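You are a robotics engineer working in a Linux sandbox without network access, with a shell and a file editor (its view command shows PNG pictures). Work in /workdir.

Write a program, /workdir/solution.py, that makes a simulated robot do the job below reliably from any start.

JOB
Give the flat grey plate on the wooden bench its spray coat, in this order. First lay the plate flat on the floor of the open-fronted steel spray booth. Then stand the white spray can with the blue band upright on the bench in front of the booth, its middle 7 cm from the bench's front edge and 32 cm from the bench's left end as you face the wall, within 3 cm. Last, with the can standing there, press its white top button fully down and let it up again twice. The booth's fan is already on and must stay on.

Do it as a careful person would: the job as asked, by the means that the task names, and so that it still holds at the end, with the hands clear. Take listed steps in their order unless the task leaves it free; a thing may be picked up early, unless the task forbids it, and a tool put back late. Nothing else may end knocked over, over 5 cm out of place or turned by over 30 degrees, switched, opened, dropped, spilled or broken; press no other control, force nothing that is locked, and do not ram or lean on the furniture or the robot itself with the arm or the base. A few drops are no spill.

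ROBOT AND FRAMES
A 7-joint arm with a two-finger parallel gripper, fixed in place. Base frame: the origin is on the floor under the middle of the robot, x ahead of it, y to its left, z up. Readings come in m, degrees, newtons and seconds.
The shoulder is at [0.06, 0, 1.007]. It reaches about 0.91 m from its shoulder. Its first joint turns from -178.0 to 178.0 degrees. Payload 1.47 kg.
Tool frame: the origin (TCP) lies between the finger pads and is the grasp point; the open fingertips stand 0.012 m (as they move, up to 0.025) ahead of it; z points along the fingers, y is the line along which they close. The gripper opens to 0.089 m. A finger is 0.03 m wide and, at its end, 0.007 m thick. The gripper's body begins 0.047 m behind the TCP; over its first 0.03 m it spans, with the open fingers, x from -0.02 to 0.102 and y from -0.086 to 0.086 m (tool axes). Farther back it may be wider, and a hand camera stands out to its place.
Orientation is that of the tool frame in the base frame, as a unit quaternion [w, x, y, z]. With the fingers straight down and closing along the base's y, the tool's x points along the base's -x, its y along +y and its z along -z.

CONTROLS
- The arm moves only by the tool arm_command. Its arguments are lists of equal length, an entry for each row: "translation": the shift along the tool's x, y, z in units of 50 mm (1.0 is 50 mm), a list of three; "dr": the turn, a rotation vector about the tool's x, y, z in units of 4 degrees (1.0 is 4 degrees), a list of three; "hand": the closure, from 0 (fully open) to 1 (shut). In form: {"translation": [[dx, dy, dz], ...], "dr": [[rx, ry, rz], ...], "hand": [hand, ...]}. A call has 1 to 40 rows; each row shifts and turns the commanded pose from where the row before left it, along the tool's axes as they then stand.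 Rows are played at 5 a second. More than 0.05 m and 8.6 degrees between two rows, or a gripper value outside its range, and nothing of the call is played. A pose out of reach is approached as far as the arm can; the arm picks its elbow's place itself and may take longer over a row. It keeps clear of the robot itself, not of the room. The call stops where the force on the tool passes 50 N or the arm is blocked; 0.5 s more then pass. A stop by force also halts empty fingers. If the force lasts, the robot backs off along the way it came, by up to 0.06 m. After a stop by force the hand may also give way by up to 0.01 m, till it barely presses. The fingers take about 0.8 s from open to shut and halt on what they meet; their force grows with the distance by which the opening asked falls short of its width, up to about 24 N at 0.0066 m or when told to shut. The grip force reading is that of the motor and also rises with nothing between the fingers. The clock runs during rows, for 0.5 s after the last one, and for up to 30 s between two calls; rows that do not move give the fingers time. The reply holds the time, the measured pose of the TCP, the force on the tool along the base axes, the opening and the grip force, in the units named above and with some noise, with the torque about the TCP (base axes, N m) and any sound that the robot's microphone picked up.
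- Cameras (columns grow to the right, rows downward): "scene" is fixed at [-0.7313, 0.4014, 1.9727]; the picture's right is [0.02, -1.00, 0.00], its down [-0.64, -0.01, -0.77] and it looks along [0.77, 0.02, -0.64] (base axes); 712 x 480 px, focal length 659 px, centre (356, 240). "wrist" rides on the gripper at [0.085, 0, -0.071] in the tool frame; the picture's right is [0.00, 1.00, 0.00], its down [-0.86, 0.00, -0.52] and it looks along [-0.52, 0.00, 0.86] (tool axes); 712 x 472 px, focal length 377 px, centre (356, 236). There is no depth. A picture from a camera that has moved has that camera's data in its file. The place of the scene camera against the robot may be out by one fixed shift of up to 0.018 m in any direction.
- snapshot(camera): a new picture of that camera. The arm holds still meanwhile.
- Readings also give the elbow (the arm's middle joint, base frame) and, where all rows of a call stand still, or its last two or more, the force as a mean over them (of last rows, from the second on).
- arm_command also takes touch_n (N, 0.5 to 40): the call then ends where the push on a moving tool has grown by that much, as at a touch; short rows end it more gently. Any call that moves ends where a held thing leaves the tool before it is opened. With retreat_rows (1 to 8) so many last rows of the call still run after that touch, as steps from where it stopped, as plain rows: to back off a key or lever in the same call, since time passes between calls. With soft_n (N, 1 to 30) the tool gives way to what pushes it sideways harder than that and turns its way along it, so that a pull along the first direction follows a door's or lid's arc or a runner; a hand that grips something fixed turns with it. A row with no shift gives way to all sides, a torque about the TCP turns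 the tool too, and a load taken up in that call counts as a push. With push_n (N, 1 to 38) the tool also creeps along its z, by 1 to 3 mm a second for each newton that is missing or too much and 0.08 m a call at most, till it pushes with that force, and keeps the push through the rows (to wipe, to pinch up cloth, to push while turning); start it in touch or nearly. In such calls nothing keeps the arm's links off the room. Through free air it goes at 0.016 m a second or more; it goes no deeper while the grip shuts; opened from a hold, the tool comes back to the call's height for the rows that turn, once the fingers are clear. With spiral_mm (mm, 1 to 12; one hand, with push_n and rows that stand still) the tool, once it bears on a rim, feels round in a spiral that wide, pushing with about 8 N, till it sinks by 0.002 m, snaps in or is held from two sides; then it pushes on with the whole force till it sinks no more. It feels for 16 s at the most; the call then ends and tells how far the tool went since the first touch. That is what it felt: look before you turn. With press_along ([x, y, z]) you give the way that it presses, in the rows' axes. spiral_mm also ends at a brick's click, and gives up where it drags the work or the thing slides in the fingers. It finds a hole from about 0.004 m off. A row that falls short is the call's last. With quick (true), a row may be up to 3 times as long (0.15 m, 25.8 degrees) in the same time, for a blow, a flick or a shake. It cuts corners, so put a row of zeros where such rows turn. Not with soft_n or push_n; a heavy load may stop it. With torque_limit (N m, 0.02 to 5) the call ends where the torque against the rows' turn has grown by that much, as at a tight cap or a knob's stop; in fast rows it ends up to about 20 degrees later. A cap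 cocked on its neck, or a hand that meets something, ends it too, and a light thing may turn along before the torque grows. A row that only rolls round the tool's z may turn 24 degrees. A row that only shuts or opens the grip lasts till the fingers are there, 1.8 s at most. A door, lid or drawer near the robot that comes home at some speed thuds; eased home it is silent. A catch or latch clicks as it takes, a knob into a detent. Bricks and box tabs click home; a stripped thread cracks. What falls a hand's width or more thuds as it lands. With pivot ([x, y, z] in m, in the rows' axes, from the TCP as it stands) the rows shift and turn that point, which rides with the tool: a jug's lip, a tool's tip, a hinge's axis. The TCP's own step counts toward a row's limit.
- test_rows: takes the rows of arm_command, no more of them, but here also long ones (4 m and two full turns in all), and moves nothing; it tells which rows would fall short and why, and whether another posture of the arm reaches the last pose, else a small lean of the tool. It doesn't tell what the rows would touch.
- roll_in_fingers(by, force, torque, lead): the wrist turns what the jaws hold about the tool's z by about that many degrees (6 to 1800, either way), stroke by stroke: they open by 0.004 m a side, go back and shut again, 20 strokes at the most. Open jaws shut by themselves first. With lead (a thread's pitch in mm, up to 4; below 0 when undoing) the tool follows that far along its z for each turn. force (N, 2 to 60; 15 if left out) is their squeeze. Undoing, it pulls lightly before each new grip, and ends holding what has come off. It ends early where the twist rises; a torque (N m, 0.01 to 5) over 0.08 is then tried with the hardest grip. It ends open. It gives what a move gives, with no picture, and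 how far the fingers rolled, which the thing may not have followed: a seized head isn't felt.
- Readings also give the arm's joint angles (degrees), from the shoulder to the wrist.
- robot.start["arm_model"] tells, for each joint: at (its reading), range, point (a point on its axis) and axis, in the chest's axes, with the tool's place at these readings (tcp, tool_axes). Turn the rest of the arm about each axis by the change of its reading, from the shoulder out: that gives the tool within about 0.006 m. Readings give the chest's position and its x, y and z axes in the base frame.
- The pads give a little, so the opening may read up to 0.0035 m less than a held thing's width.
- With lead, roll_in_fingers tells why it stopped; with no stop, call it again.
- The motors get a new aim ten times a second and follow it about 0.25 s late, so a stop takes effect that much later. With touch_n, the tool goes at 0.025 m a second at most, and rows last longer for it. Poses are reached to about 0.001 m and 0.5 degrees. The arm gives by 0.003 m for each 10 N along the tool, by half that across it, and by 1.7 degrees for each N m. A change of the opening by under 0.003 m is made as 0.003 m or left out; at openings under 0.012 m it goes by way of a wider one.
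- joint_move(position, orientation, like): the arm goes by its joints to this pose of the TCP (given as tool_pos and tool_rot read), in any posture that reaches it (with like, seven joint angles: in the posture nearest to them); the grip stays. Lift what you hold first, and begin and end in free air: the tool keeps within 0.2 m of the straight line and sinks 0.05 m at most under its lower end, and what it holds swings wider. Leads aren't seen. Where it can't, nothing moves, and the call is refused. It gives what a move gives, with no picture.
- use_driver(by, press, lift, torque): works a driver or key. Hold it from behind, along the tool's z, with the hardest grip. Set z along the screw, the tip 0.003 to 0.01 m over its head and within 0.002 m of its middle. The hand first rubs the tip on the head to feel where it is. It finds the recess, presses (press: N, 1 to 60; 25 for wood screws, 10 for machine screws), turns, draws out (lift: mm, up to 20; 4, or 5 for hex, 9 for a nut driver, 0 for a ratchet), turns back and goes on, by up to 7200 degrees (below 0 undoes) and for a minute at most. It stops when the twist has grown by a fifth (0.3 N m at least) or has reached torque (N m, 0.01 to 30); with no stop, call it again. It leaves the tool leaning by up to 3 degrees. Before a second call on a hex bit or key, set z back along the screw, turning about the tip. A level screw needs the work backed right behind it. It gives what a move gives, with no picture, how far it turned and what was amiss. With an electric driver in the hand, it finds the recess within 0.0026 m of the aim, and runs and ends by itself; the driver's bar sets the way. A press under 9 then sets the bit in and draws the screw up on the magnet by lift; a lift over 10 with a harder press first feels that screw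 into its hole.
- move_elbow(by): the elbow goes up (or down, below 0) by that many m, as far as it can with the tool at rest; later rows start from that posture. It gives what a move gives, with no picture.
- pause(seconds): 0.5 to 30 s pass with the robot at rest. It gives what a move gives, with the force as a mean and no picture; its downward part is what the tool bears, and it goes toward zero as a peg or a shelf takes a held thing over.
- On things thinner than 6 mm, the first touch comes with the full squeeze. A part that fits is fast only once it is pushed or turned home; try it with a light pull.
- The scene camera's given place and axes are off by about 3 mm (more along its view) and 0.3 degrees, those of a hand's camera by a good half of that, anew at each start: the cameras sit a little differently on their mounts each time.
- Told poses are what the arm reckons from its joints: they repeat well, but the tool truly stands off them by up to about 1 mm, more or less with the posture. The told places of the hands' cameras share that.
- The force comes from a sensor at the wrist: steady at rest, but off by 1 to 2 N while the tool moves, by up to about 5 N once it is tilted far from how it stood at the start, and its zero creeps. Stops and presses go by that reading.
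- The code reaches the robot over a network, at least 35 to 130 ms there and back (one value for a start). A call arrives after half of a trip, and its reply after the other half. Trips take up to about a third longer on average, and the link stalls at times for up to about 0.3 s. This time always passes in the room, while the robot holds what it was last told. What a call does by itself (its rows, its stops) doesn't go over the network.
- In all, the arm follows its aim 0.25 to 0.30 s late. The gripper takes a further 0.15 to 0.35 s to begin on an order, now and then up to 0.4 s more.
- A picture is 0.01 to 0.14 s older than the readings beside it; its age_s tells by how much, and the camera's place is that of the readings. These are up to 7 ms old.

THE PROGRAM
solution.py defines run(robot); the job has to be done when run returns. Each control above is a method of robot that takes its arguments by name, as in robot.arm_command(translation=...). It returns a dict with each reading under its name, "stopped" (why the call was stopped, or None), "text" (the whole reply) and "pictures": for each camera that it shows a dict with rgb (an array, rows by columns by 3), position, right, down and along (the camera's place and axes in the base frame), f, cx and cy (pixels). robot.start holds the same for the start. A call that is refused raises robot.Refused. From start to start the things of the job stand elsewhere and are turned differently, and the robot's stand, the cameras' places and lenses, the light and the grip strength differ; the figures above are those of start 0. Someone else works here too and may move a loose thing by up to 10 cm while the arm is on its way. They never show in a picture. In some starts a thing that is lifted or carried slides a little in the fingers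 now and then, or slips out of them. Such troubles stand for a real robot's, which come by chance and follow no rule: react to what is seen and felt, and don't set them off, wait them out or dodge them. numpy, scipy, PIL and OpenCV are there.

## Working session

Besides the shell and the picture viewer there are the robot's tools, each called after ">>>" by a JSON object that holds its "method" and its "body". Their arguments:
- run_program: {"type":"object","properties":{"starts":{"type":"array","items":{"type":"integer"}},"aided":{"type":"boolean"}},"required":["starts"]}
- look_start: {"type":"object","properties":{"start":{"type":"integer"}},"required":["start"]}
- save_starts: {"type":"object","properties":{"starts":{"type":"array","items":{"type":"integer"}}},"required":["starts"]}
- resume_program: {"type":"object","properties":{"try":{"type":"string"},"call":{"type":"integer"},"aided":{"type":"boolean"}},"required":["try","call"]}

Start 0 reads:
clock: 0.0
tool_pos: [0.0924, 0.307, 1.2737]
tool_rot: [0.001, 0.0, 1.0, 0.0]
wrist_force: [0.0, 0.0, 0.0]
moment: [0.0, 0.0, 0.0]
finger_gap: 0.0888
finger_force: 0.1
joint angles: [83.4, -18.2, 0.4, 82.4, 0.1, 115.9, -96.1]
elbow: [0.055, -0.0409, 1.3019]
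chest position: [0.0001, 0.0001, 1.007]
chest axes: [[1.0, -0.0002, 0.0], [0.0002, 1.0, 0.0], [0.0, 0.0, 1.0]]
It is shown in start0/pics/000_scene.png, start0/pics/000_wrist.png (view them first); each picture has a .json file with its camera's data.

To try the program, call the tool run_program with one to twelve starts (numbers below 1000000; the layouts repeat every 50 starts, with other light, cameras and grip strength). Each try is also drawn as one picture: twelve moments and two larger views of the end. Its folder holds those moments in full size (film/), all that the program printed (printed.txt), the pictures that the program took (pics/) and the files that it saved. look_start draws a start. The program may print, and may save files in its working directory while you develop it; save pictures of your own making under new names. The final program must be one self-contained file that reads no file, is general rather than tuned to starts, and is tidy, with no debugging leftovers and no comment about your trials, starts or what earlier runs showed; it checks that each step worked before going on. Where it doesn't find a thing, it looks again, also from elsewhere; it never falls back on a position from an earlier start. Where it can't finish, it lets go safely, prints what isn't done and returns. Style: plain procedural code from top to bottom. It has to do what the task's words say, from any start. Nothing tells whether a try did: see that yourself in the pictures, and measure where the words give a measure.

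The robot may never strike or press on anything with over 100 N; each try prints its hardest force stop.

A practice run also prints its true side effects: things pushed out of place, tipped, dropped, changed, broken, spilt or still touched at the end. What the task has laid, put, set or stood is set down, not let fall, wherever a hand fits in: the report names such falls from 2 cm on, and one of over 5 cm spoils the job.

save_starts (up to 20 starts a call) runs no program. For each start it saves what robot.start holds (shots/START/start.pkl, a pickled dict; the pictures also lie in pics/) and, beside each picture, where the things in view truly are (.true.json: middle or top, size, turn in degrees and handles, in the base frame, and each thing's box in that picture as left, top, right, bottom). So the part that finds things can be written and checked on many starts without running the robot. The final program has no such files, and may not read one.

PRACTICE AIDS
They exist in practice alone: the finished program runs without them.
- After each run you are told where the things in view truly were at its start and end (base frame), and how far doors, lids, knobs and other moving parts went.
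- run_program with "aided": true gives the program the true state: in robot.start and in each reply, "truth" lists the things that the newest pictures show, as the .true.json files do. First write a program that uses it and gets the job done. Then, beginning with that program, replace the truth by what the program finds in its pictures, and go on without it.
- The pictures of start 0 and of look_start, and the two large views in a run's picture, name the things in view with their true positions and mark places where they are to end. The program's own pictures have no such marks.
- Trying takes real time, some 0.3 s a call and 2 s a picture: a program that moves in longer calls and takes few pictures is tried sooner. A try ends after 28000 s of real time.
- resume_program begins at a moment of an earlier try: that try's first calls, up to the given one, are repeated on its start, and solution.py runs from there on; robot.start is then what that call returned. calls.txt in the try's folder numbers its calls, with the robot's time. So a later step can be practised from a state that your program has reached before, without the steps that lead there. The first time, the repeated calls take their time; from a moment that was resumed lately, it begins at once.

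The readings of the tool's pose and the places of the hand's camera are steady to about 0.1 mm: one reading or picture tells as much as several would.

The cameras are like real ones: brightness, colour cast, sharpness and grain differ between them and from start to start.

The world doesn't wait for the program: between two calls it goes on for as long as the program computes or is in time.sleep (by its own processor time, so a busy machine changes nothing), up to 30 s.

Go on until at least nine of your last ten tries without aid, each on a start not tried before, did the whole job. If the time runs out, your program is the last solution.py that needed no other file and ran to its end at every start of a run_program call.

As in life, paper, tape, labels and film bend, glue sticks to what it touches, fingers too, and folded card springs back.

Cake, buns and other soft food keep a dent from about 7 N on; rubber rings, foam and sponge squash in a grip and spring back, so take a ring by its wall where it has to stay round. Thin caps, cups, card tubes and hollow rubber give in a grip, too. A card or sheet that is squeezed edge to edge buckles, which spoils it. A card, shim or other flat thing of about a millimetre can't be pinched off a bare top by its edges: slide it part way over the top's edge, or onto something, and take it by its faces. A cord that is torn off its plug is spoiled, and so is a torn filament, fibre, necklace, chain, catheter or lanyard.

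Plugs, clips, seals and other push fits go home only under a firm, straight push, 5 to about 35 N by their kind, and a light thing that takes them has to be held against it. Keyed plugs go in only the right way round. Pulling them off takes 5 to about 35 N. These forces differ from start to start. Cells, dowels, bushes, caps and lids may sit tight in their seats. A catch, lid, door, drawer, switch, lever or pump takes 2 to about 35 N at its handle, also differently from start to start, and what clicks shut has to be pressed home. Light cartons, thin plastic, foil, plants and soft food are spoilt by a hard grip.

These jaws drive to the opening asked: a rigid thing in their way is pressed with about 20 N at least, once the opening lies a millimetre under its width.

```bash
cd /workdir && ls -laR . | head -50 && cat start0/pics/*.json; nproc; python3 -c "import cv2, scipy, numpy; print(cv2.__version__, scipy.__version__, numpy.__version__)"
```

```text
.:
total 16
drwxr-xr-x  4 agent agent 4096 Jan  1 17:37 .
drwxr-xr-x 22 root  root  4096 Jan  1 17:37 ..
drwxr-xr-x  2 agent agent 4096 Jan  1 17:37 pics
drwxr-xr-x  3 agent agent 4096 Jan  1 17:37 start0

./pics:
total 8
drwxr-xr-x 2 agent agent 4096 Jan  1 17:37 .
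drwxr-xr-x 4 agent agent 4096 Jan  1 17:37 ..

./start0:
total 12
drwxr-xr-x 3 agent agent 4096 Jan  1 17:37 .
drwxr-xr-x 4 agent agent 4096 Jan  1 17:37 ..
drwxr-xr-x 2 agent agent 4096 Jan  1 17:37 pics

./start0/pics:
total 872
drwxr-xr-x 2 agent agent   4096 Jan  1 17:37 .
drwxr-xr-x 3 agent agent   4096 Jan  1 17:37 ..
-rw-r--r-- 1 agent agent    199 Jan  1  1970 000_scene.json
-rw-r--r-- 1 agent agent 443416 Jan  1  1970 000_scene.png
-rw-r--r-- 1 agent agent    195 Jan  1  1970 000_wrist.json
-rw-r--r-- 1 agent agent 427320 Jan  1  1970 000_wrist.png
{"position": [-0.7313, 0.4014, 1.9727], "right": [0.0218, -0.9998, 0.0], "down": [-0.6383, -0.0139, -0.7697], "along": [0.7695, 0.0168, -0.6384], "f": 659.4, "cx": 356.0, "cy": 240.0, "age_s": 0.108}{"position": [0.0079, 0.307, 1.3441], "right": [0.0007, 1.0, 0.0001], "down": [0.8556, -0.0007, 0.5176], "along": [0.5176, -0.0002, -0.8556], "f": 376.8, "cx": 356.0, "cy": 236.0, "age_s": 0.033}2
4.12.0 1.16.1 2.3.5
```

View /workdir/start0/pics/000_scene.png

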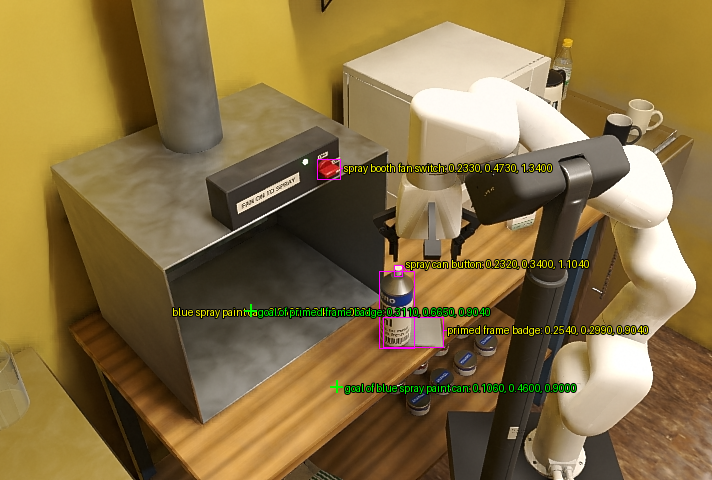

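View /workdir/start0/pics/000_wrist.png

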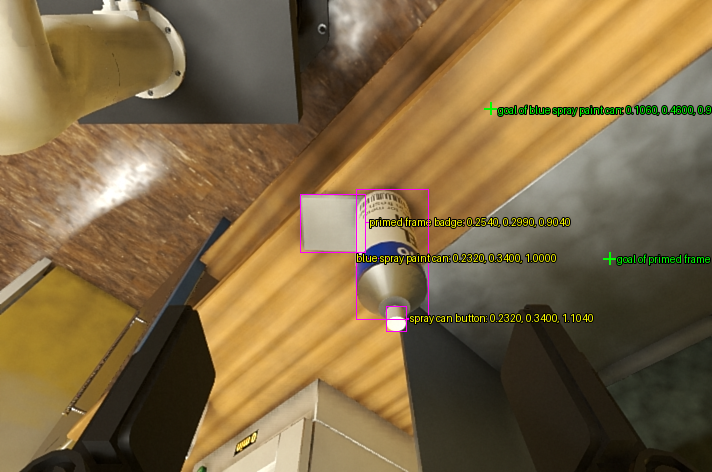

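>>> {"method": "save_starts", "body": {"starts": [0,1,2,3,4,5,6,7,8,9,10,11,12,13,14,15,16,17,18,19]}}

```text
shots/0: start.pkl, pics/000_scene.true.json, pics/000_wrist.true.json
shots/1: start.pkl, pics/000_scene.true.json, pics/000_wrist.true.json
shots/2: start.pkl, pics/000_scene.true.json, pics/000_wrist.true.json
shots/3: start.pkl, pics/000_scene.true.json, pics/000_wrist.true.json
shots/4: start.pkl, pics/000_scene.true.json, pics/000_wrist.true.json
shots/5: start.pkl, pics/000_scene.true.json, pics/000_wrist.true.json
shots/6: start.pkl, pics/000_scene.true.json, pics/000_wrist.true.json
shots/7: start.pkl, pics/000_scene.true.json, pics/000_wrist.true.json
shots/8: start.pkl, pics/000_scene.true.json, pics/000_wrist.true.json
shots/9: start.pkl, pics/000_scene.true.json, pics/000_wrist.true.json
shots/10: start.pkl, pics/000_scene.true.json, pics/000_wrist.true.json
shots/11: start.pkl, pics/000_scene.true.json, pics/000_wrist.true.json
shots/12: start.pkl, pics/000_scene.true.json, pics/000_wrist.true.json
shots/13: start.pkl, pics/000_scene.true.json, pics/000_wrist.true.json
shots/14: start.pkl, pics/000_scene.true.json, pics/000_wrist.true.json
shots/15: start.pkl, pics/000_scene.true.json, pics/000_wrist.true.json
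shots/16: start.pkl, pics/000_scene.true.json, pics/000_wrist.true.json
shots/17: start.pkl, pics/000_scene.true.json, pics/000_wrist.true.json
shots/18: start.pkl, pics/000_scene.true.json, pics/000_wrist.true.json
shots/19: start.pkl, pics/000_scene.true.json, pics/000_wrist.true.json
```

```bash
cd /workdir && ls -R shots/0 && cat shots/0/pics/*.true.json && python3 -c "
import pickle
s=pickle.load(open('shots/0/start.pkl','rb'))
for k,v in s.items():
    if k!='pictures': print(k,':',v)
for k,v in s['pictures'].items():
    print(k,{a:(b if a!='rgb' else b.shape) for a,b in v.items()})
"
```

```text
shots/0:
pics
start.pkl

shots/0/pics:
000_scene.json
000_scene.png
000_scene.true.json
000_wrist.json
000_wrist.png
000_wrist.true.json
{"time_s": 0.0, "things": [{"name": "primed frame badge", "centre": [0.254, 0.299, 0.904], "size": [0.13, 0.085, 0.008], "yaw": 88.0, "tilt": 0, "foot_top_z": [0.9, 0.908], "box": [383, 317, 443, 347]}, {"name": "spray booth floor", "top": [0.311, 0.665, 0.904], "size": [0.28, 0.2], "yaw": -45.0}, {"name": "blue spray paint can", "centre": [0.232, 0.34, 1.0], "size": [0.066, 0.066, 0.184], "yaw": 178.0, "tilt": 0, "foot_top_z": [0.908, 1.092], "box": [379, 271, 414, 348]}, {"name": "spray can button", "centre": [0.232, 0.34, 1.104], "handles": [[0.232, 0.34, 1.112]], "moves": "slides", "axis": [0.0, 0.0, -1.0], "now": -0.0, "shut_open": [0.0, 0.004], "box": [394, 265, 402, 276]}, {"name": "spray booth fan switch", "centre": [0.233, 0.473, 1.34], "handles": [[0.228, 0.468, 1.34]], "moves": "turns", "axis": [0.71, 0.71, 0.0], "pivot": [0.241, 0.481, 1.34], "now": 90.0, "shut_open": [0.0, 90.0], "box": [317, 159, 340, 179]}]}{"time_s": 0.0, "things": [{"name": "primed frame badge", "centre": [0.254, 0.299, 0.904], "size": [0.13, 0.085, 0.008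], "yaw": 88.0, "tilt": 0, "foot_top_z": [0.9, 0.908], "box": [300, 194, 365, 252]}, {"name": "spray booth floor", "top": [0.311, 0.665, 0.904], "size": [0.28, 0.2], "yaw": -45.0}, {"name": "blue spray paint can", "centre": [0.232, 0.34, 1.0], "size": [0.066, 0.066, 0.184], "yaw": 178.0, "tilt": 0, "foot_top_z": [0.908, 1.092], "box": [356, 189, 428, 319]}, {"name": "spray can button", "centre": [0.232, 0.34, 1.104], "handles": [[0.232, 0.34, 1.112]], "moves": "slides", "axis": [0.0, 0.0, -1.0], "now": -0.0, "shut_open": [0.0, 0.004], "box": [386, 306, 406, 331]}, {"name": "spray booth fan switch", "centre": [0.233, 0.473, 1.34], "handles": [[0.228, 0.468, 1.34]], "moves": "turns", "axis": [0.71, 0.71, 0.0], "pivot": [0.241, 0.481, 1.34], "now": 90.0, "shut_open": [0.0, 90.0]}]}stopped : None
text : clock: 0.0
tool_pos: [0.0924, 0.307, 1.2737]
tool_rot: [0.001, 0.0, 1.0, 0.0]
wrist_force: [0.0, 0.0, 0.0]
moment: [0.0, 0.0, 0.0]
finger_gap: 0.0888
finger_force: 0.1
joint angles: [83.4, -18.2, 0.4, 82.4, 0.1, 115.9, -96.1]
elbow: [0.055, -0.0409, 1.3019]
chest position: [0.0001, 0.0001, 1.007]
chest axes: [[1.0, -0.0002, 0.0], [0.0002, 1.0, 0.0], [0.0, 0.0, 1.0]]
clock : 0.0
tool_pos : [0.0924, 0.307, 1.2737]
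tool_rot : [0.001, 0.0, 1.0, 0.0]
wrist_force : [0.0, 0.0, 0.0]
moment : [0.0, 0.0, 0.0]
finger_gap : 0.0888
finger_force : 0.1
joint angles : [83.4, -18.2, 0.4, 82.4, 0.1, 115.9, -96.1]
elbow : [0.055, -0.0409, 1.3019]
chest position : [0.0001, 0.0001, 1.007]
chest axes : [[1.0, -0.0002, 0.0], [0.0002, 1.0, 0.0], [0.0, 0.0, 1.0]]
arm_model : {'at': [83.39, -18.22, 0.44, 82.41, 0.09, 115.86, -96.14], 'range': [[-175.0, 175.0], [-116.0, 118.0], [-175.0, 175.0], [-3.0, 181.0], [-175.0, 175.0], [-95.0, 178.0], [-175.0, 175.0]], 'point': [[0.06, 0.0, 0.0], [0.06, 0.0, 0.0], [0.0495, -0.091, 0.2783], [0.0548, -0.0414, 0.2947], [0.0839, 0.2316, 0.5136], [0.0839, 0.2316, 0.5136], [0.0921, 0.3071, 0.4166]], 'axis': [[0.0, 0.0, 1.0], [-0.9933, 0.1151, 0.0], [-0.036, -0.3106, 0.9499], [-0.9942, 0.1079, -0.0024], [0.0961, 0.8951, 0.4355], [-0.9942, 0.1073, -0.001], [0.0009, -0.0009, -1.0]], 'slides': [False, False, False, False, False, False, False], 'tcp': [0.0923, 0.3069, 0.2668], 'tool_axes': [[-1.0, 0.0003, -0.0009], [0.0003, 1.0, -0.0009], [0.0009, -0.0009, -1.0]]}
scene {'position': array([-0.7313,  0.4014,  1.9727]), 'right': array([ 0.0218, -0.9998,  0.    ]), 'down': array([-0.6383, -0.0139, -0.7697]), 'along': array([ 0.7695,  0.0168, -0.6384]), 'f': 659.4, 'cx': 356.0, 'cy': 240.0, 'age_s': 0.108, 'rgb': (480, 712, 3)}
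wrist {'position': array([0.0079, 0.307 , 1.3441]), 'right': array([7.e-04, 1.e+00, 1.e-04]), 'down': array([ 8.556e-01, -7.000e-04,  5.176e-01]), 'along': array([ 5.176e-01, -2.000e-04, -8.556e-01]), 'f': 376.8, 'cx': 356.0, 'cy': 236.0, 'age_s': 0.033, 'rgb': (472, 712, 3)}
```

```bash
cd /workdir && cat > summ.py <<'E'
import json,pickle,glob,sys,os
import numpy as np
for i in sorted(int(x) for x in os.listdir('shots')):
    s=pickle.load(open(f'shots/{i}/start.pkl','rb'))
    th={}
    for c in ['scene','wrist']:
        for t in json.load(open(f'shots/{i}/pics/000_{c}.true.json'))['things']:
            th.setdefault(t['name'],t)
    print('==',i,s['tool_pos'],s['tool_rot'],s['joint angles'],'chest',s['chest position'],'cam',s['pictures']['scene']['position'],s['pictures']['scene']['f'],s['pictures']['wrist']['f'])
    for n,t in th.items():
        print('   ',n,{k:v for k,v in t.items() if k in('centre','top','size','yaw','tilt','foot_top_z')})
E
python3 summ.py
python3 -c "
from PIL import Image
for cam in ['scene','wrist']:
  for k in range(0,20,6):
    W=Image.new('RGB',(712*2,480*3))
    for j in range(6):
        if k+j<20: W.paste(Image.open(f'shots/{k+j}/pics/000_{cam}.png'),(712*(j%2),480*(j//2)))
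    W.save(f'pics/m_{cam}_{k}.png')
"
```

```text
== 0 [0.0924, 0.307, 1.2737] [0.001, 0.0, 1.0, 0.0] [83.4, -18.2, 0.4, 82.4, 0.1, 115.9, -96.1] chest [0.0001, 0.0001, 1.007] cam [-0.7313  0.4014  1.9727] 659.4 376.8
    primed frame badge {'centre': [0.254, 0.299, 0.904], 'size': [0.13, 0.085, 0.008], 'yaw': 88.0, 'tilt': 0, 'foot_top_z': [0.9, 0.908]}
    spray booth floor {'top': [0.311, 0.665, 0.904], 'size': [0.28, 0.2], 'yaw': -45.0}
    blue spray paint can {'centre': [0.232, 0.34, 1.0], 'size': [0.066, 0.066, 0.184], 'yaw': 178.0, 'tilt': 0, 'foot_top_z': [0.908, 1.092]}
    spray can button {'centre': [0.232, 0.34, 1.104]}
    spray booth fan switch {'centre': [0.233, 0.473, 1.34]}
== 1 [0.1217, 0.2962, 1.2742] [0.0, 0.0, 1.0, 0.0] [77.3, -19.3, 0.6, 83.2, 0.2, 116.0, -102.0] chest [0.0, 0.0, 1.0071] cam [ 0.2532 -0.6531  1.3217] 568.8 376.8
    primed frame badge {'centre': [0.521, 0.102, 0.904], 'size': [0.13, 0.085, 0.008], 'yaw': -144.0, 'tilt': 0, 'foot_top_z': [0.9, 0.908]}
    spray booth floor {'top': [0.276, 0.629, 0.904], 'size': [0.28, 0.2], 'yaw': -45.0}
    blue spray paint can {'centre': [0.502, 0.06, 1.0], 'size': [0.066, 0.066, 0.184], 'yaw': -54.0, 'tilt': 0, 'foot_top_z': [0.908, 1.092]}
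    paint bench top {'top': [0.47, 0.357, 0.9], 'size': [0.57, 1.26], 'yaw': 45.0}
    spray can button {'centre': [0.502, 0.06, 1.104]}
    spray booth fan switch {'centre': [0.197, 0.438, 1.34]}
== 2 [0.3154, 0.1886, 1.2741] [0.0, 0.0, 1.0, 0.0] [52.7, -17.2, -11.1, 81.0, -3.6, 115.8, -139.5] chest [-0.0001, 0.0002, 1.0071] cam [ 0.5295 -0.3382  1.5014] 577.7 376.8
    primed frame badge {'centre': [0.435, 0.395, 0.904], 'size': [0.13, 0.085, 0.008], 'yaw': -130.0, 'tilt': 0, 'foot_top_z': [0.9, 0.908]}
    spray booth floor {'top': [0.1, 0.64, 0.904], 'size': [0.28, 0.2], 'yaw': 0.0}
    blue spray paint can {'centre': [0.427, 0.35, 1.0], 'size': [0.066, 0.066, 0.184], 'yaw': -40.0, 'tilt': 0, 'foot_top_z': [0.908, 1.092]}
    paint bench top {'top': [0.43, 0.585, 0.9], 'size': [0.57, 1.26], 'yaw': 90.0}
    spray can button {'centre': [0.427, 0.35, 1.104]}
== 3 [0.2129, 0.2403, 1.2994] [0.001, 0.0, 1.0, -0.001] [57.0, -18.5, 0.4, 77.1, 0.0, 121.4, -122.6] chest [0.0, -0.0, 1.0068] cam [ 0.3515 -0.4418  1.8053] 659.4 376.8
    primed frame badge {'centre': [0.543, 0.078, 0.904], 'size': [0.13, 0.085, 0.008], 'yaw': -140.0, 'tilt': 0, 'foot_top_z': [0.9, 0.908]}
    spray booth floor {'top': [0.311, 0.594, 0.904], 'size': [0.28, 0.2], 'yaw': -45.0}
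    blue spray paint can {'centre': [0.527, 0.034, 1.0], 'size': [0.066, 0.066, 0.184], 'yaw': -50.0, 'tilt': 0, 'foot_top_z': [0.908, 1.092]}
    paint bench top {'top': [0.506, 0.322, 0.9], 'size': [0.57, 1.26], 'yaw': 45.0}
    spray can button {'centre': [0.527, 0.034, 1.104]}
    spray booth fan switch {'centre': [0.233, 0.402, 1.34]}
== 4 [0.3035, 0.2218, 1.3073] [0.0, 0.001, 1.0, 0.0] [40.6, -9.0, 1.3, 66.4, 0.2, 122.5, -137.9] chest [-0.0002, 0.0002, 1.007] cam [ 0.2525 -0.561   1.773 ] 659.4 376.8
    primed frame badge {'centre': [0.585, -0.112, 0.904], 'size': [0.13, 0.085, 0.008], 'yaw': -159.0, 'tilt': 0, 'foot_top_z': [0.9, 0.908]}
    spray booth floor {'top': [0.453, 0.452, 0.904], 'size': [0.28, 0.2], 'yaw': -45.0}
    blue spray paint can {'centre': [0.556, -0.148, 1.0], 'size': [0.066, 0.066, 0.184], 'yaw': -69.0, 'tilt': 0, 'foot_top_z': [0.908, 1.092]}
    paint bench top {'top': [0.647, 0.18, 0.9], 'size': [0.57, 1.26], 'yaw': 45.0}
    spray can button {'centre': [0.556, -0.148, 1.104]}
    spray booth fan switch {'centre': [0.374, 0.261, 1.34]}
== 5 [0.1155, 0.2983, 1.2735] [0.0, 0.0, 1.0, -0.001] [79.1, -19.1, 0.3, 83.2, 0.0, 116.0, -100.7] chest [-0.0001, -0.0, 1.007] cam [ 0.3583 -0.2344  1.8322] 659.4 376.8
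    primed frame badge {'centre': [0.449, 0.24, 0.904], 'size': [0.13, 0.085, 0.008], 'yaw': 99.0, 'tilt': 0, 'foot_top_z': [0.9, 0.908]}
    spray booth floor {'top': [0.347, 0.7, 0.904], 'size': [0.28, 0.2], 'yaw': -45.0}
    blue spray paint can {'centre': [0.421, 0.276, 1.0], 'size': [0.066, 0.066, 0.184], 'yaw': -171.0, 'tilt': 0, 'foot_top_z': [0.908, 1.092]}
    paint bench top {'top': [0.541, 0.428, 0.9], 'size': [0.57, 1.26], 'yaw': 45.0}
    spray can button {'centre': [0.421, 0.276, 1.104]}
    spray booth fan switch {'centre': [0.268, 0.508, 1.34]}
== 6 [0.3585, -0.1457, 1.2741] [-0.002, 0.001, 1.0, -0.001] [-40.1, -14.2, 10.4, 78.4, 2.6, 115.7, 151.2] chest [0.0001, -0.0001, 1.0071] cam [0.061  0.7307 1.7458] 659.4 376.8
    primed frame badge {'centre': [0.402, -0.135, 0.904], 'size': [0.13, 0.085, 0.008], 'yaw': 19.0, 'tilt': 0, 'foot_top_z': [0.9, 0.908]}
    spray booth floor {'top': [0.64, 0.25, 0.904], 'size': [0.28, 0.2], 'yaw': -90.0}
    blue spray paint can {'centre': [0.432, -0.1, 1.0], 'size': [0.066, 0.066, 0.184], 'yaw': 109.0, 'tilt': 0, 'foot_top_z': [0.908, 1.092]}
    paint bench top {'top': [0.585, -0.08, 0.9], 'size': [0.57, 1.26], 'yaw': 0.0}
    spray can button {'centre': [0.432, -0.1, 1.104]}
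    spray booth fan switch {'centre': [0.449, 0.17, 1.34]}
    drying cabinet door {'centre': [0.509, -0.437, 1.133]}
== 7 [0.3163, -0.0464, 1.2742] [0.0, 0.0, 1.0, 0.0] [-41.0, -28.3, 16.1, 88.2, 8.6, 118.8, 157.4] chest [0.0, -0.0001, 1.007] cam [ 0.1383 -0.6083  1.6453] 659.4 376.8
    primed frame badge {'centre': [0.682, -0.061, 0.904], 'size': [0.13, 0.085, 0.008], 'yaw': 68.0, 'tilt': 0, 'foot_top_z': [0.9, 0.908]}
    spray booth floor {'top': [0.382, 0.594, 0.904], 'size': [0.28, 0.2], 'yaw': -45.0}
    blue spray paint can {'centre': [0.676, -0.015, 1.0], 'size': [0.066, 0.066, 0.184], 'yaw': 158.0, 'tilt': 0, 'foot_top_z': [0.908, 1.092]}
    paint bench top {'top': [0.576, 0.322, 0.9], 'size': [0.57, 1.26], 'yaw': 45.0}
    spray can button {'centre': [0.675, -0.015, 1.104]}
== 8 [0.2922, 0.1313, 1.3281] [0.001, 0.0, 1.0, 0.001] [110.6, -28.6, -37.4, 66.3, -24.2, 134.4, -120.7] chest [0.0001, -0.0002, 1.0069] cam [-0.0767 -0.6823  1.8386] 566.4 376.8
    primed frame badge {'centre': [0.445, -0.497, 0.904], 'size': [0.13, 0.085, 0.008], 'yaw': 60.0, 'tilt': 0, 'foot_top_z': [0.9, 0.908]}
    spray booth floor {'top': [0.69, 0.25, 0.904], 'size': [0.28, 0.2], 'yaw': -90.0}
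    blue spray paint can {'centre': [0.445, -0.451, 1.0], 'size': [0.066, 0.066, 0.184], 'yaw': 150.0, 'tilt': 0, 'foot_top_z': [0.908, 1.092]}
    paint bench top {'top': [0.635, -0.08, 0.9], 'size': [0.57, 1.26], 'yaw': 0.0}
    spray can button {'centre': [0.445, -0.451, 1.104]}
    spray booth fan switch {'centre': [0.499, 0.17, 1.34]}
== 9 [0.3158, -0.0569, 1.2737] [0.0, 0.001, 1.0, -0.001] [-91.5, -40.7, 32.1, 86.0, 25.7, 127.0, 130.3] chest [0.0001, -0.0001, 1.0071] cam [-0.5515 -0.2735  1.6271] 608.9 376.8
    primed frame badge {'centre': [0.06, -0.433, 0.904], 'size': [0.13, 0.085, 0.008], 'yaw': -160.0, 'tilt': 0, 'foot_top_z': [0.9, 0.908]}
    spray booth floor {'top': [0.629, -0.276, 0.904], 'size': [0.28, 0.2], 'yaw': -135.0}
    blue spray paint can {'centre': [0.031, -0.469, 1.0], 'size': [0.066, 0.066, 0.184], 'yaw': -70.0, 'tilt': 0, 'foot_top_z': [0.908, 1.092]}
    paint bench top {'top': [0.357, -0.47, 0.9], 'size': [0.57, 1.26], 'yaw': -45.0}
    spray can button {'centre': [0.031, -0.469, 1.104]}
    spray booth fan switch {'centre': [0.438, -0.197, 1.34]}
== 10 [0.186, -0.2609, 1.3081] [0.002, 0.001, 1.0, 0.001] [-65.8, -16.1, 0.8, 73.0, 0.6, 123.1, 115.5] chest [0.0001, -0.0002, 1.007] cam [-0.3545 -0.2789  1.7434] 659.4 376.8
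    primed frame badge {'centre': [0.238, -0.462, 0.904], 'size': [0.13, 0.085, 0.008], 'yaw': 35.0, 'tilt': 0, 'foot_top_z': [0.9, 0.908]}
    spray booth floor {'top': [0.665, -0.311, 0.904], 'size': [0.28, 0.2], 'yaw': -135.0}
    blue spray paint can {'centre': [0.257, -0.421, 1.0], 'size': [0.066, 0.066, 0.184], 'yaw': 125.0, 'tilt': 0, 'foot_top_z': [0.908, 1.092]}
    paint bench top {'top': [0.392, -0.506, 0.9], 'size': [0.57, 1.26], 'yaw': -45.0}
    spray can button {'centre': [0.257, -0.421, 1.104]}
== 11 [0.289, 0.2082, 1.2743] [0.0, 0.001, 1.0, 0.001] [43.2, -18.1, -0.7, 82.2, -0.1, 115.8, -137.4] chest [0.0, 0.0001, 1.0071] cam [ 0.2371 -0.8365  1.9531] 659.4 376.8
    primed frame badge {'centre': [0.581, -0.014, 0.904], 'size': [0.13, 0.085, 0.008], 'yaw': -90.0, 'tilt': 0, 'foot_top_z': [0.9, 0.908]}
    spray booth floor {'top': [0.382, 0.523, 0.904], 'size': [0.28, 0.2], 'yaw': -45.0}
    blue spray paint can {'centre': [0.603, -0.054, 1.0], 'size': [0.066, 0.066, 0.184], 'yaw': 0.0, 'tilt': 0, 'foot_top_z': [0.908, 1.092]}
    paint bench top {'top': [0.576, 0.251, 0.9], 'size': [0.57, 1.26], 'yaw': 45.0}
    spray can button {'centre': [0.603, -0.054, 1.104]}
== 12 [0.3147, 0.0577, 1.2739] [0.0, 0.002, 1.0, 0.001] [78.9, -36.2, -29.8, 87.0, -20.5, 123.6, -137.4] chest [0.0001, 0.0, 1.007] cam [-0.2814 -0.7953  2.0383] 659.4 376.8
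    primed frame badge {'centre': [0.378, -0.449, 0.904], 'size': [0.13, 0.085, 0.008], 'yaw': -67.0, 'tilt': 0, 'foot_top_z': [0.9, 0.908]}
    spray booth floor {'top': [0.69, 0.05, 0.904], 'size': [0.28, 0.2], 'yaw': -90.0}
    blue spray paint can {'centre': [0.415, -0.477, 1.0], 'size': [0.066, 0.066, 0.184], 'yaw': 23.0, 'tilt': 0, 'foot_top_z': [0.908, 1.092]}
    paint bench top {'top': [0.635, -0.28, 0.9], 'size': [0.57, 1.26], 'yaw': 0.0}
    spray can button {'centre': [0.415, -0.477, 1.104]}
    spray booth fan switch {'centre': [0.499, -0.03, 1.34]}
== 13 [0.0962, 0.3055, 1.3172] [0.0, 0.0, 1.0, 0.0] [77.3, -11.2, 4.3, 66.3, 1.0, 124.9, -97.9] chest [0.0, -0.0, 1.0069] cam [-0.5785  0.4986  1.5044] 645.0 376.8
    primed frame badge {'centre': [0.486, 0.134, 0.904], 'size': [0.13, 0.085, 0.008], 'yaw': -166.0, 'tilt': 0, 'foot_top_z': [0.9, 0.908]}
    spray booth floor {'top': [0.311, 0.594, 0.904], 'size': [0.28, 0.2], 'yaw': -45.0}
    blue spray paint can {'centre': [0.453, 0.103, 1.0], 'size': [0.066, 0.066, 0.184], 'yaw': -76.0, 'tilt': 0, 'foot_top_z': [0.908, 1.092]}
    spray can button {'centre': [0.453, 0.103, 1.104]}
    spray booth fan switch {'centre': [0.233, 0.402, 1.34]}
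== 14 [0.2291, 0.3174, 1.2736] [0.001, 0.0, 1.0, 0.0] [65.1, -9.0, -2.5, 73.8, -0.5, 115.1, -117.6] chest [0.0001, 0.0001, 1.007] cam [ 0.3059 -0.1695  1.8293] 659.4 376.8
    primed frame badge {'centre': [0.348, 0.277, 0.904], 'size': [0.13, 0.085, 0.008], 'yaw': 42.0, 'tilt': 0, 'foot_top_z': [0.9, 0.908]}
    spray booth floor {'top': [0.311, 0.665, 0.904], 'size': [0.28, 0.2], 'yaw': -45.0}
    blue spray paint can {'centre': [0.362, 0.321, 1.0], 'size': [0.066, 0.066, 0.184], 'yaw': 132.0, 'tilt': 0, 'foot_top_z': [0.908, 1.092]}
    paint bench top {'top': [0.506, 0.392, 0.9], 'size': [0.57, 1.26], 'yaw': 45.0}
    spray can button {'centre': [0.362, 0.321, 1.104]}
== 15 [0.2844, 0.2303, 1.2739] [0.0, 0.0, 1.0, 0.0] [45.2, -15.9, 0.4, 80.4, 0.1, 115.6, -134.3] chest [-0.0001, 0.0, 1.0072] cam [ 0.4009 -0.4849  1.4823] 357.7 376.8
    primed frame badge {'centre': [0.622, -0.072, 0.904], 'size': [0.13, 0.085, 0.008], 'yaw': 121.0, 'tilt': 0, 'foot_top_z': [0.9, 0.908]}
    spray booth floor {'top': [0.382, 0.523, 0.904], 'size': [0.28, 0.2], 'yaw': -45.0}
    blue spray paint can {'centre': [0.582, -0.05, 1.0], 'size': [0.066, 0.066, 0.184], 'yaw': -149.0, 'tilt': 0, 'foot_top_z': [0.908, 1.092]}
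    paint bench top {'top': [0.576, 0.251, 0.9], 'size': [0.57, 1.26], 'yaw': 45.0}
    spray can button {'centre': [0.582, -0.05, 1.104]}
    spray booth fan switch {'centre': [0.303, 0.331, 1.34]}
== 16 [0.3992, -0.0049, 1.2741] [0.0, -0.001, 1.0, 0.0] [-100.4, -37.7, 47.5, 74.1, 34.9, 127.8, 143.5] chest [-0.0001, 0.0, 1.0069] cam [-0.4943  0.5673  1.7023] 659.4 376.8
    primed frame badge {'centre': [0.424, 0.161, 0.904], 'size': [0.13, 0.085, 0.008], 'yaw': -157.0, 'tilt': 0, 'foot_top_z': [0.9, 0.908]}
    spray booth floor {'top': [0.311, 0.665, 0.904], 'size': [0.28, 0.2], 'yaw': -45.0}
    blue spray paint can {'centre': [0.396, 0.124, 1.0], 'size': [0.066, 0.066, 0.184], 'yaw': -67.0, 'tilt': 0, 'foot_top_z': [0.908, 1.092]}
    paint bench top {'top': [0.506, 0.392, 0.9], 'size': [0.57, 1.26], 'yaw': 45.0}
    spray can button {'centre': [0.396, 0.124, 1.104]}
    drying cabinet door {'centre': [0.704, 0.086, 1.133]}
    box of gauze pads {'centre': [0.699, -0.063, 0.952], 'size': [0.072, 0.026, 0.105], 'yaw': 115.0, 'tilt': 0, 'foot_top_z': [0.9, 1.005]}
== 17 [0.3264, 0.176, 1.2734] [0.0, 0.0, 1.0, -0.001] [61.2, -17.7, -18.8, 80.7, -6.3, 116.0, -139.6] chest [-0.0001, 0.0001, 1.0068] cam [-0.8013  0.579   1.819 ] 659.4 376.8
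    primed frame badge {'centre': [0.385, 0.232, 0.904], 'size': [0.13, 0.085, 0.008], 'yaw': -165.0, 'tilt': 0, 'foot_top_z': [0.9, 0.908]}
    spray booth floor {'top': [0.382, 0.665, 0.904], 'size': [0.28, 0.2], 'yaw': -45.0}
    blue spray paint can {'centre': [0.352, 0.199, 1.0], 'size': [0.066, 0.066, 0.184], 'yaw': -74.0, 'tilt': 0, 'foot_top_z': [0.908, 1.092]}
    paint bench top {'top': [0.576, 0.392, 0.9], 'size': [0.57, 1.26], 'yaw': 45.0}
    spray can button {'centre': [0.352, 0.199, 1.104]}
    spray booth fan switch {'centre': [0.303, 0.473, 1.34]}
== 18 [0.0895, 0.3072, 1.2741] [0.0, -0.001, 1.0, 0.0] [57.5, -19.6, 17.6, 82.3, 6.4, 116.3, -103.1] chest [0.0001, 0.0, 1.007] cam [-0.5561  0.5122  1.609 ] 659.4 376.8
    primed frame badge {'centre': [0.284, 0.291, 0.904], 'size': [0.13, 0.085, 0.008], 'yaw': -62.0, 'tilt': 0, 'foot_top_z': [0.9, 0.908]}
    spray booth floor {'top': [0.311, 0.665, 0.904], 'size': [0.28, 0.2], 'yaw': -45.0}
    blue spray paint can {'centre': [0.322, 0.266, 1.0], 'size': [0.066, 0.066, 0.184], 'yaw': 28.0, 'tilt': 0, 'foot_top_z': [0.908, 1.092]}
    spray can button {'centre': [0.322, 0.266, 1.104]}
    spray booth fan switch {'centre': [0.233, 0.473, 1.34]}
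== 19 [0.0655, 0.3139, 1.2954] [0.0, 0.001, 1.0, 0.001] [90.9, -14.2, -1.4, 74.2, -0.4, 119.9, -90.5] chest [0.0002, 0.0002, 1.0069] cam [-0.4933  0.6421  1.6586] 659.4 376.8
    primed frame badge {'centre': [0.252, 0.298, 0.904], 'size': [0.13, 0.085, 0.008], 'yaw': -53.0, 'tilt': 0, 'foot_top_z': [0.9, 0.908]}
    spray booth floor {'top': [0.311, 0.594, 0.904], 'size': [0.28, 0.2], 'yaw': -45.0}
    blue spray paint can {'centre': [0.294, 0.28, 1.0], 'size': [0.066, 0.066, 0.184], 'yaw': 37.0, 'tilt': 0, 'foot_top_z': [0.908, 1.092]}
    spray can button {'centre': [0.294, 0.28, 1.104]}
    spray booth fan switch {'centre': [0.233, 0.402, 1.34]}
```

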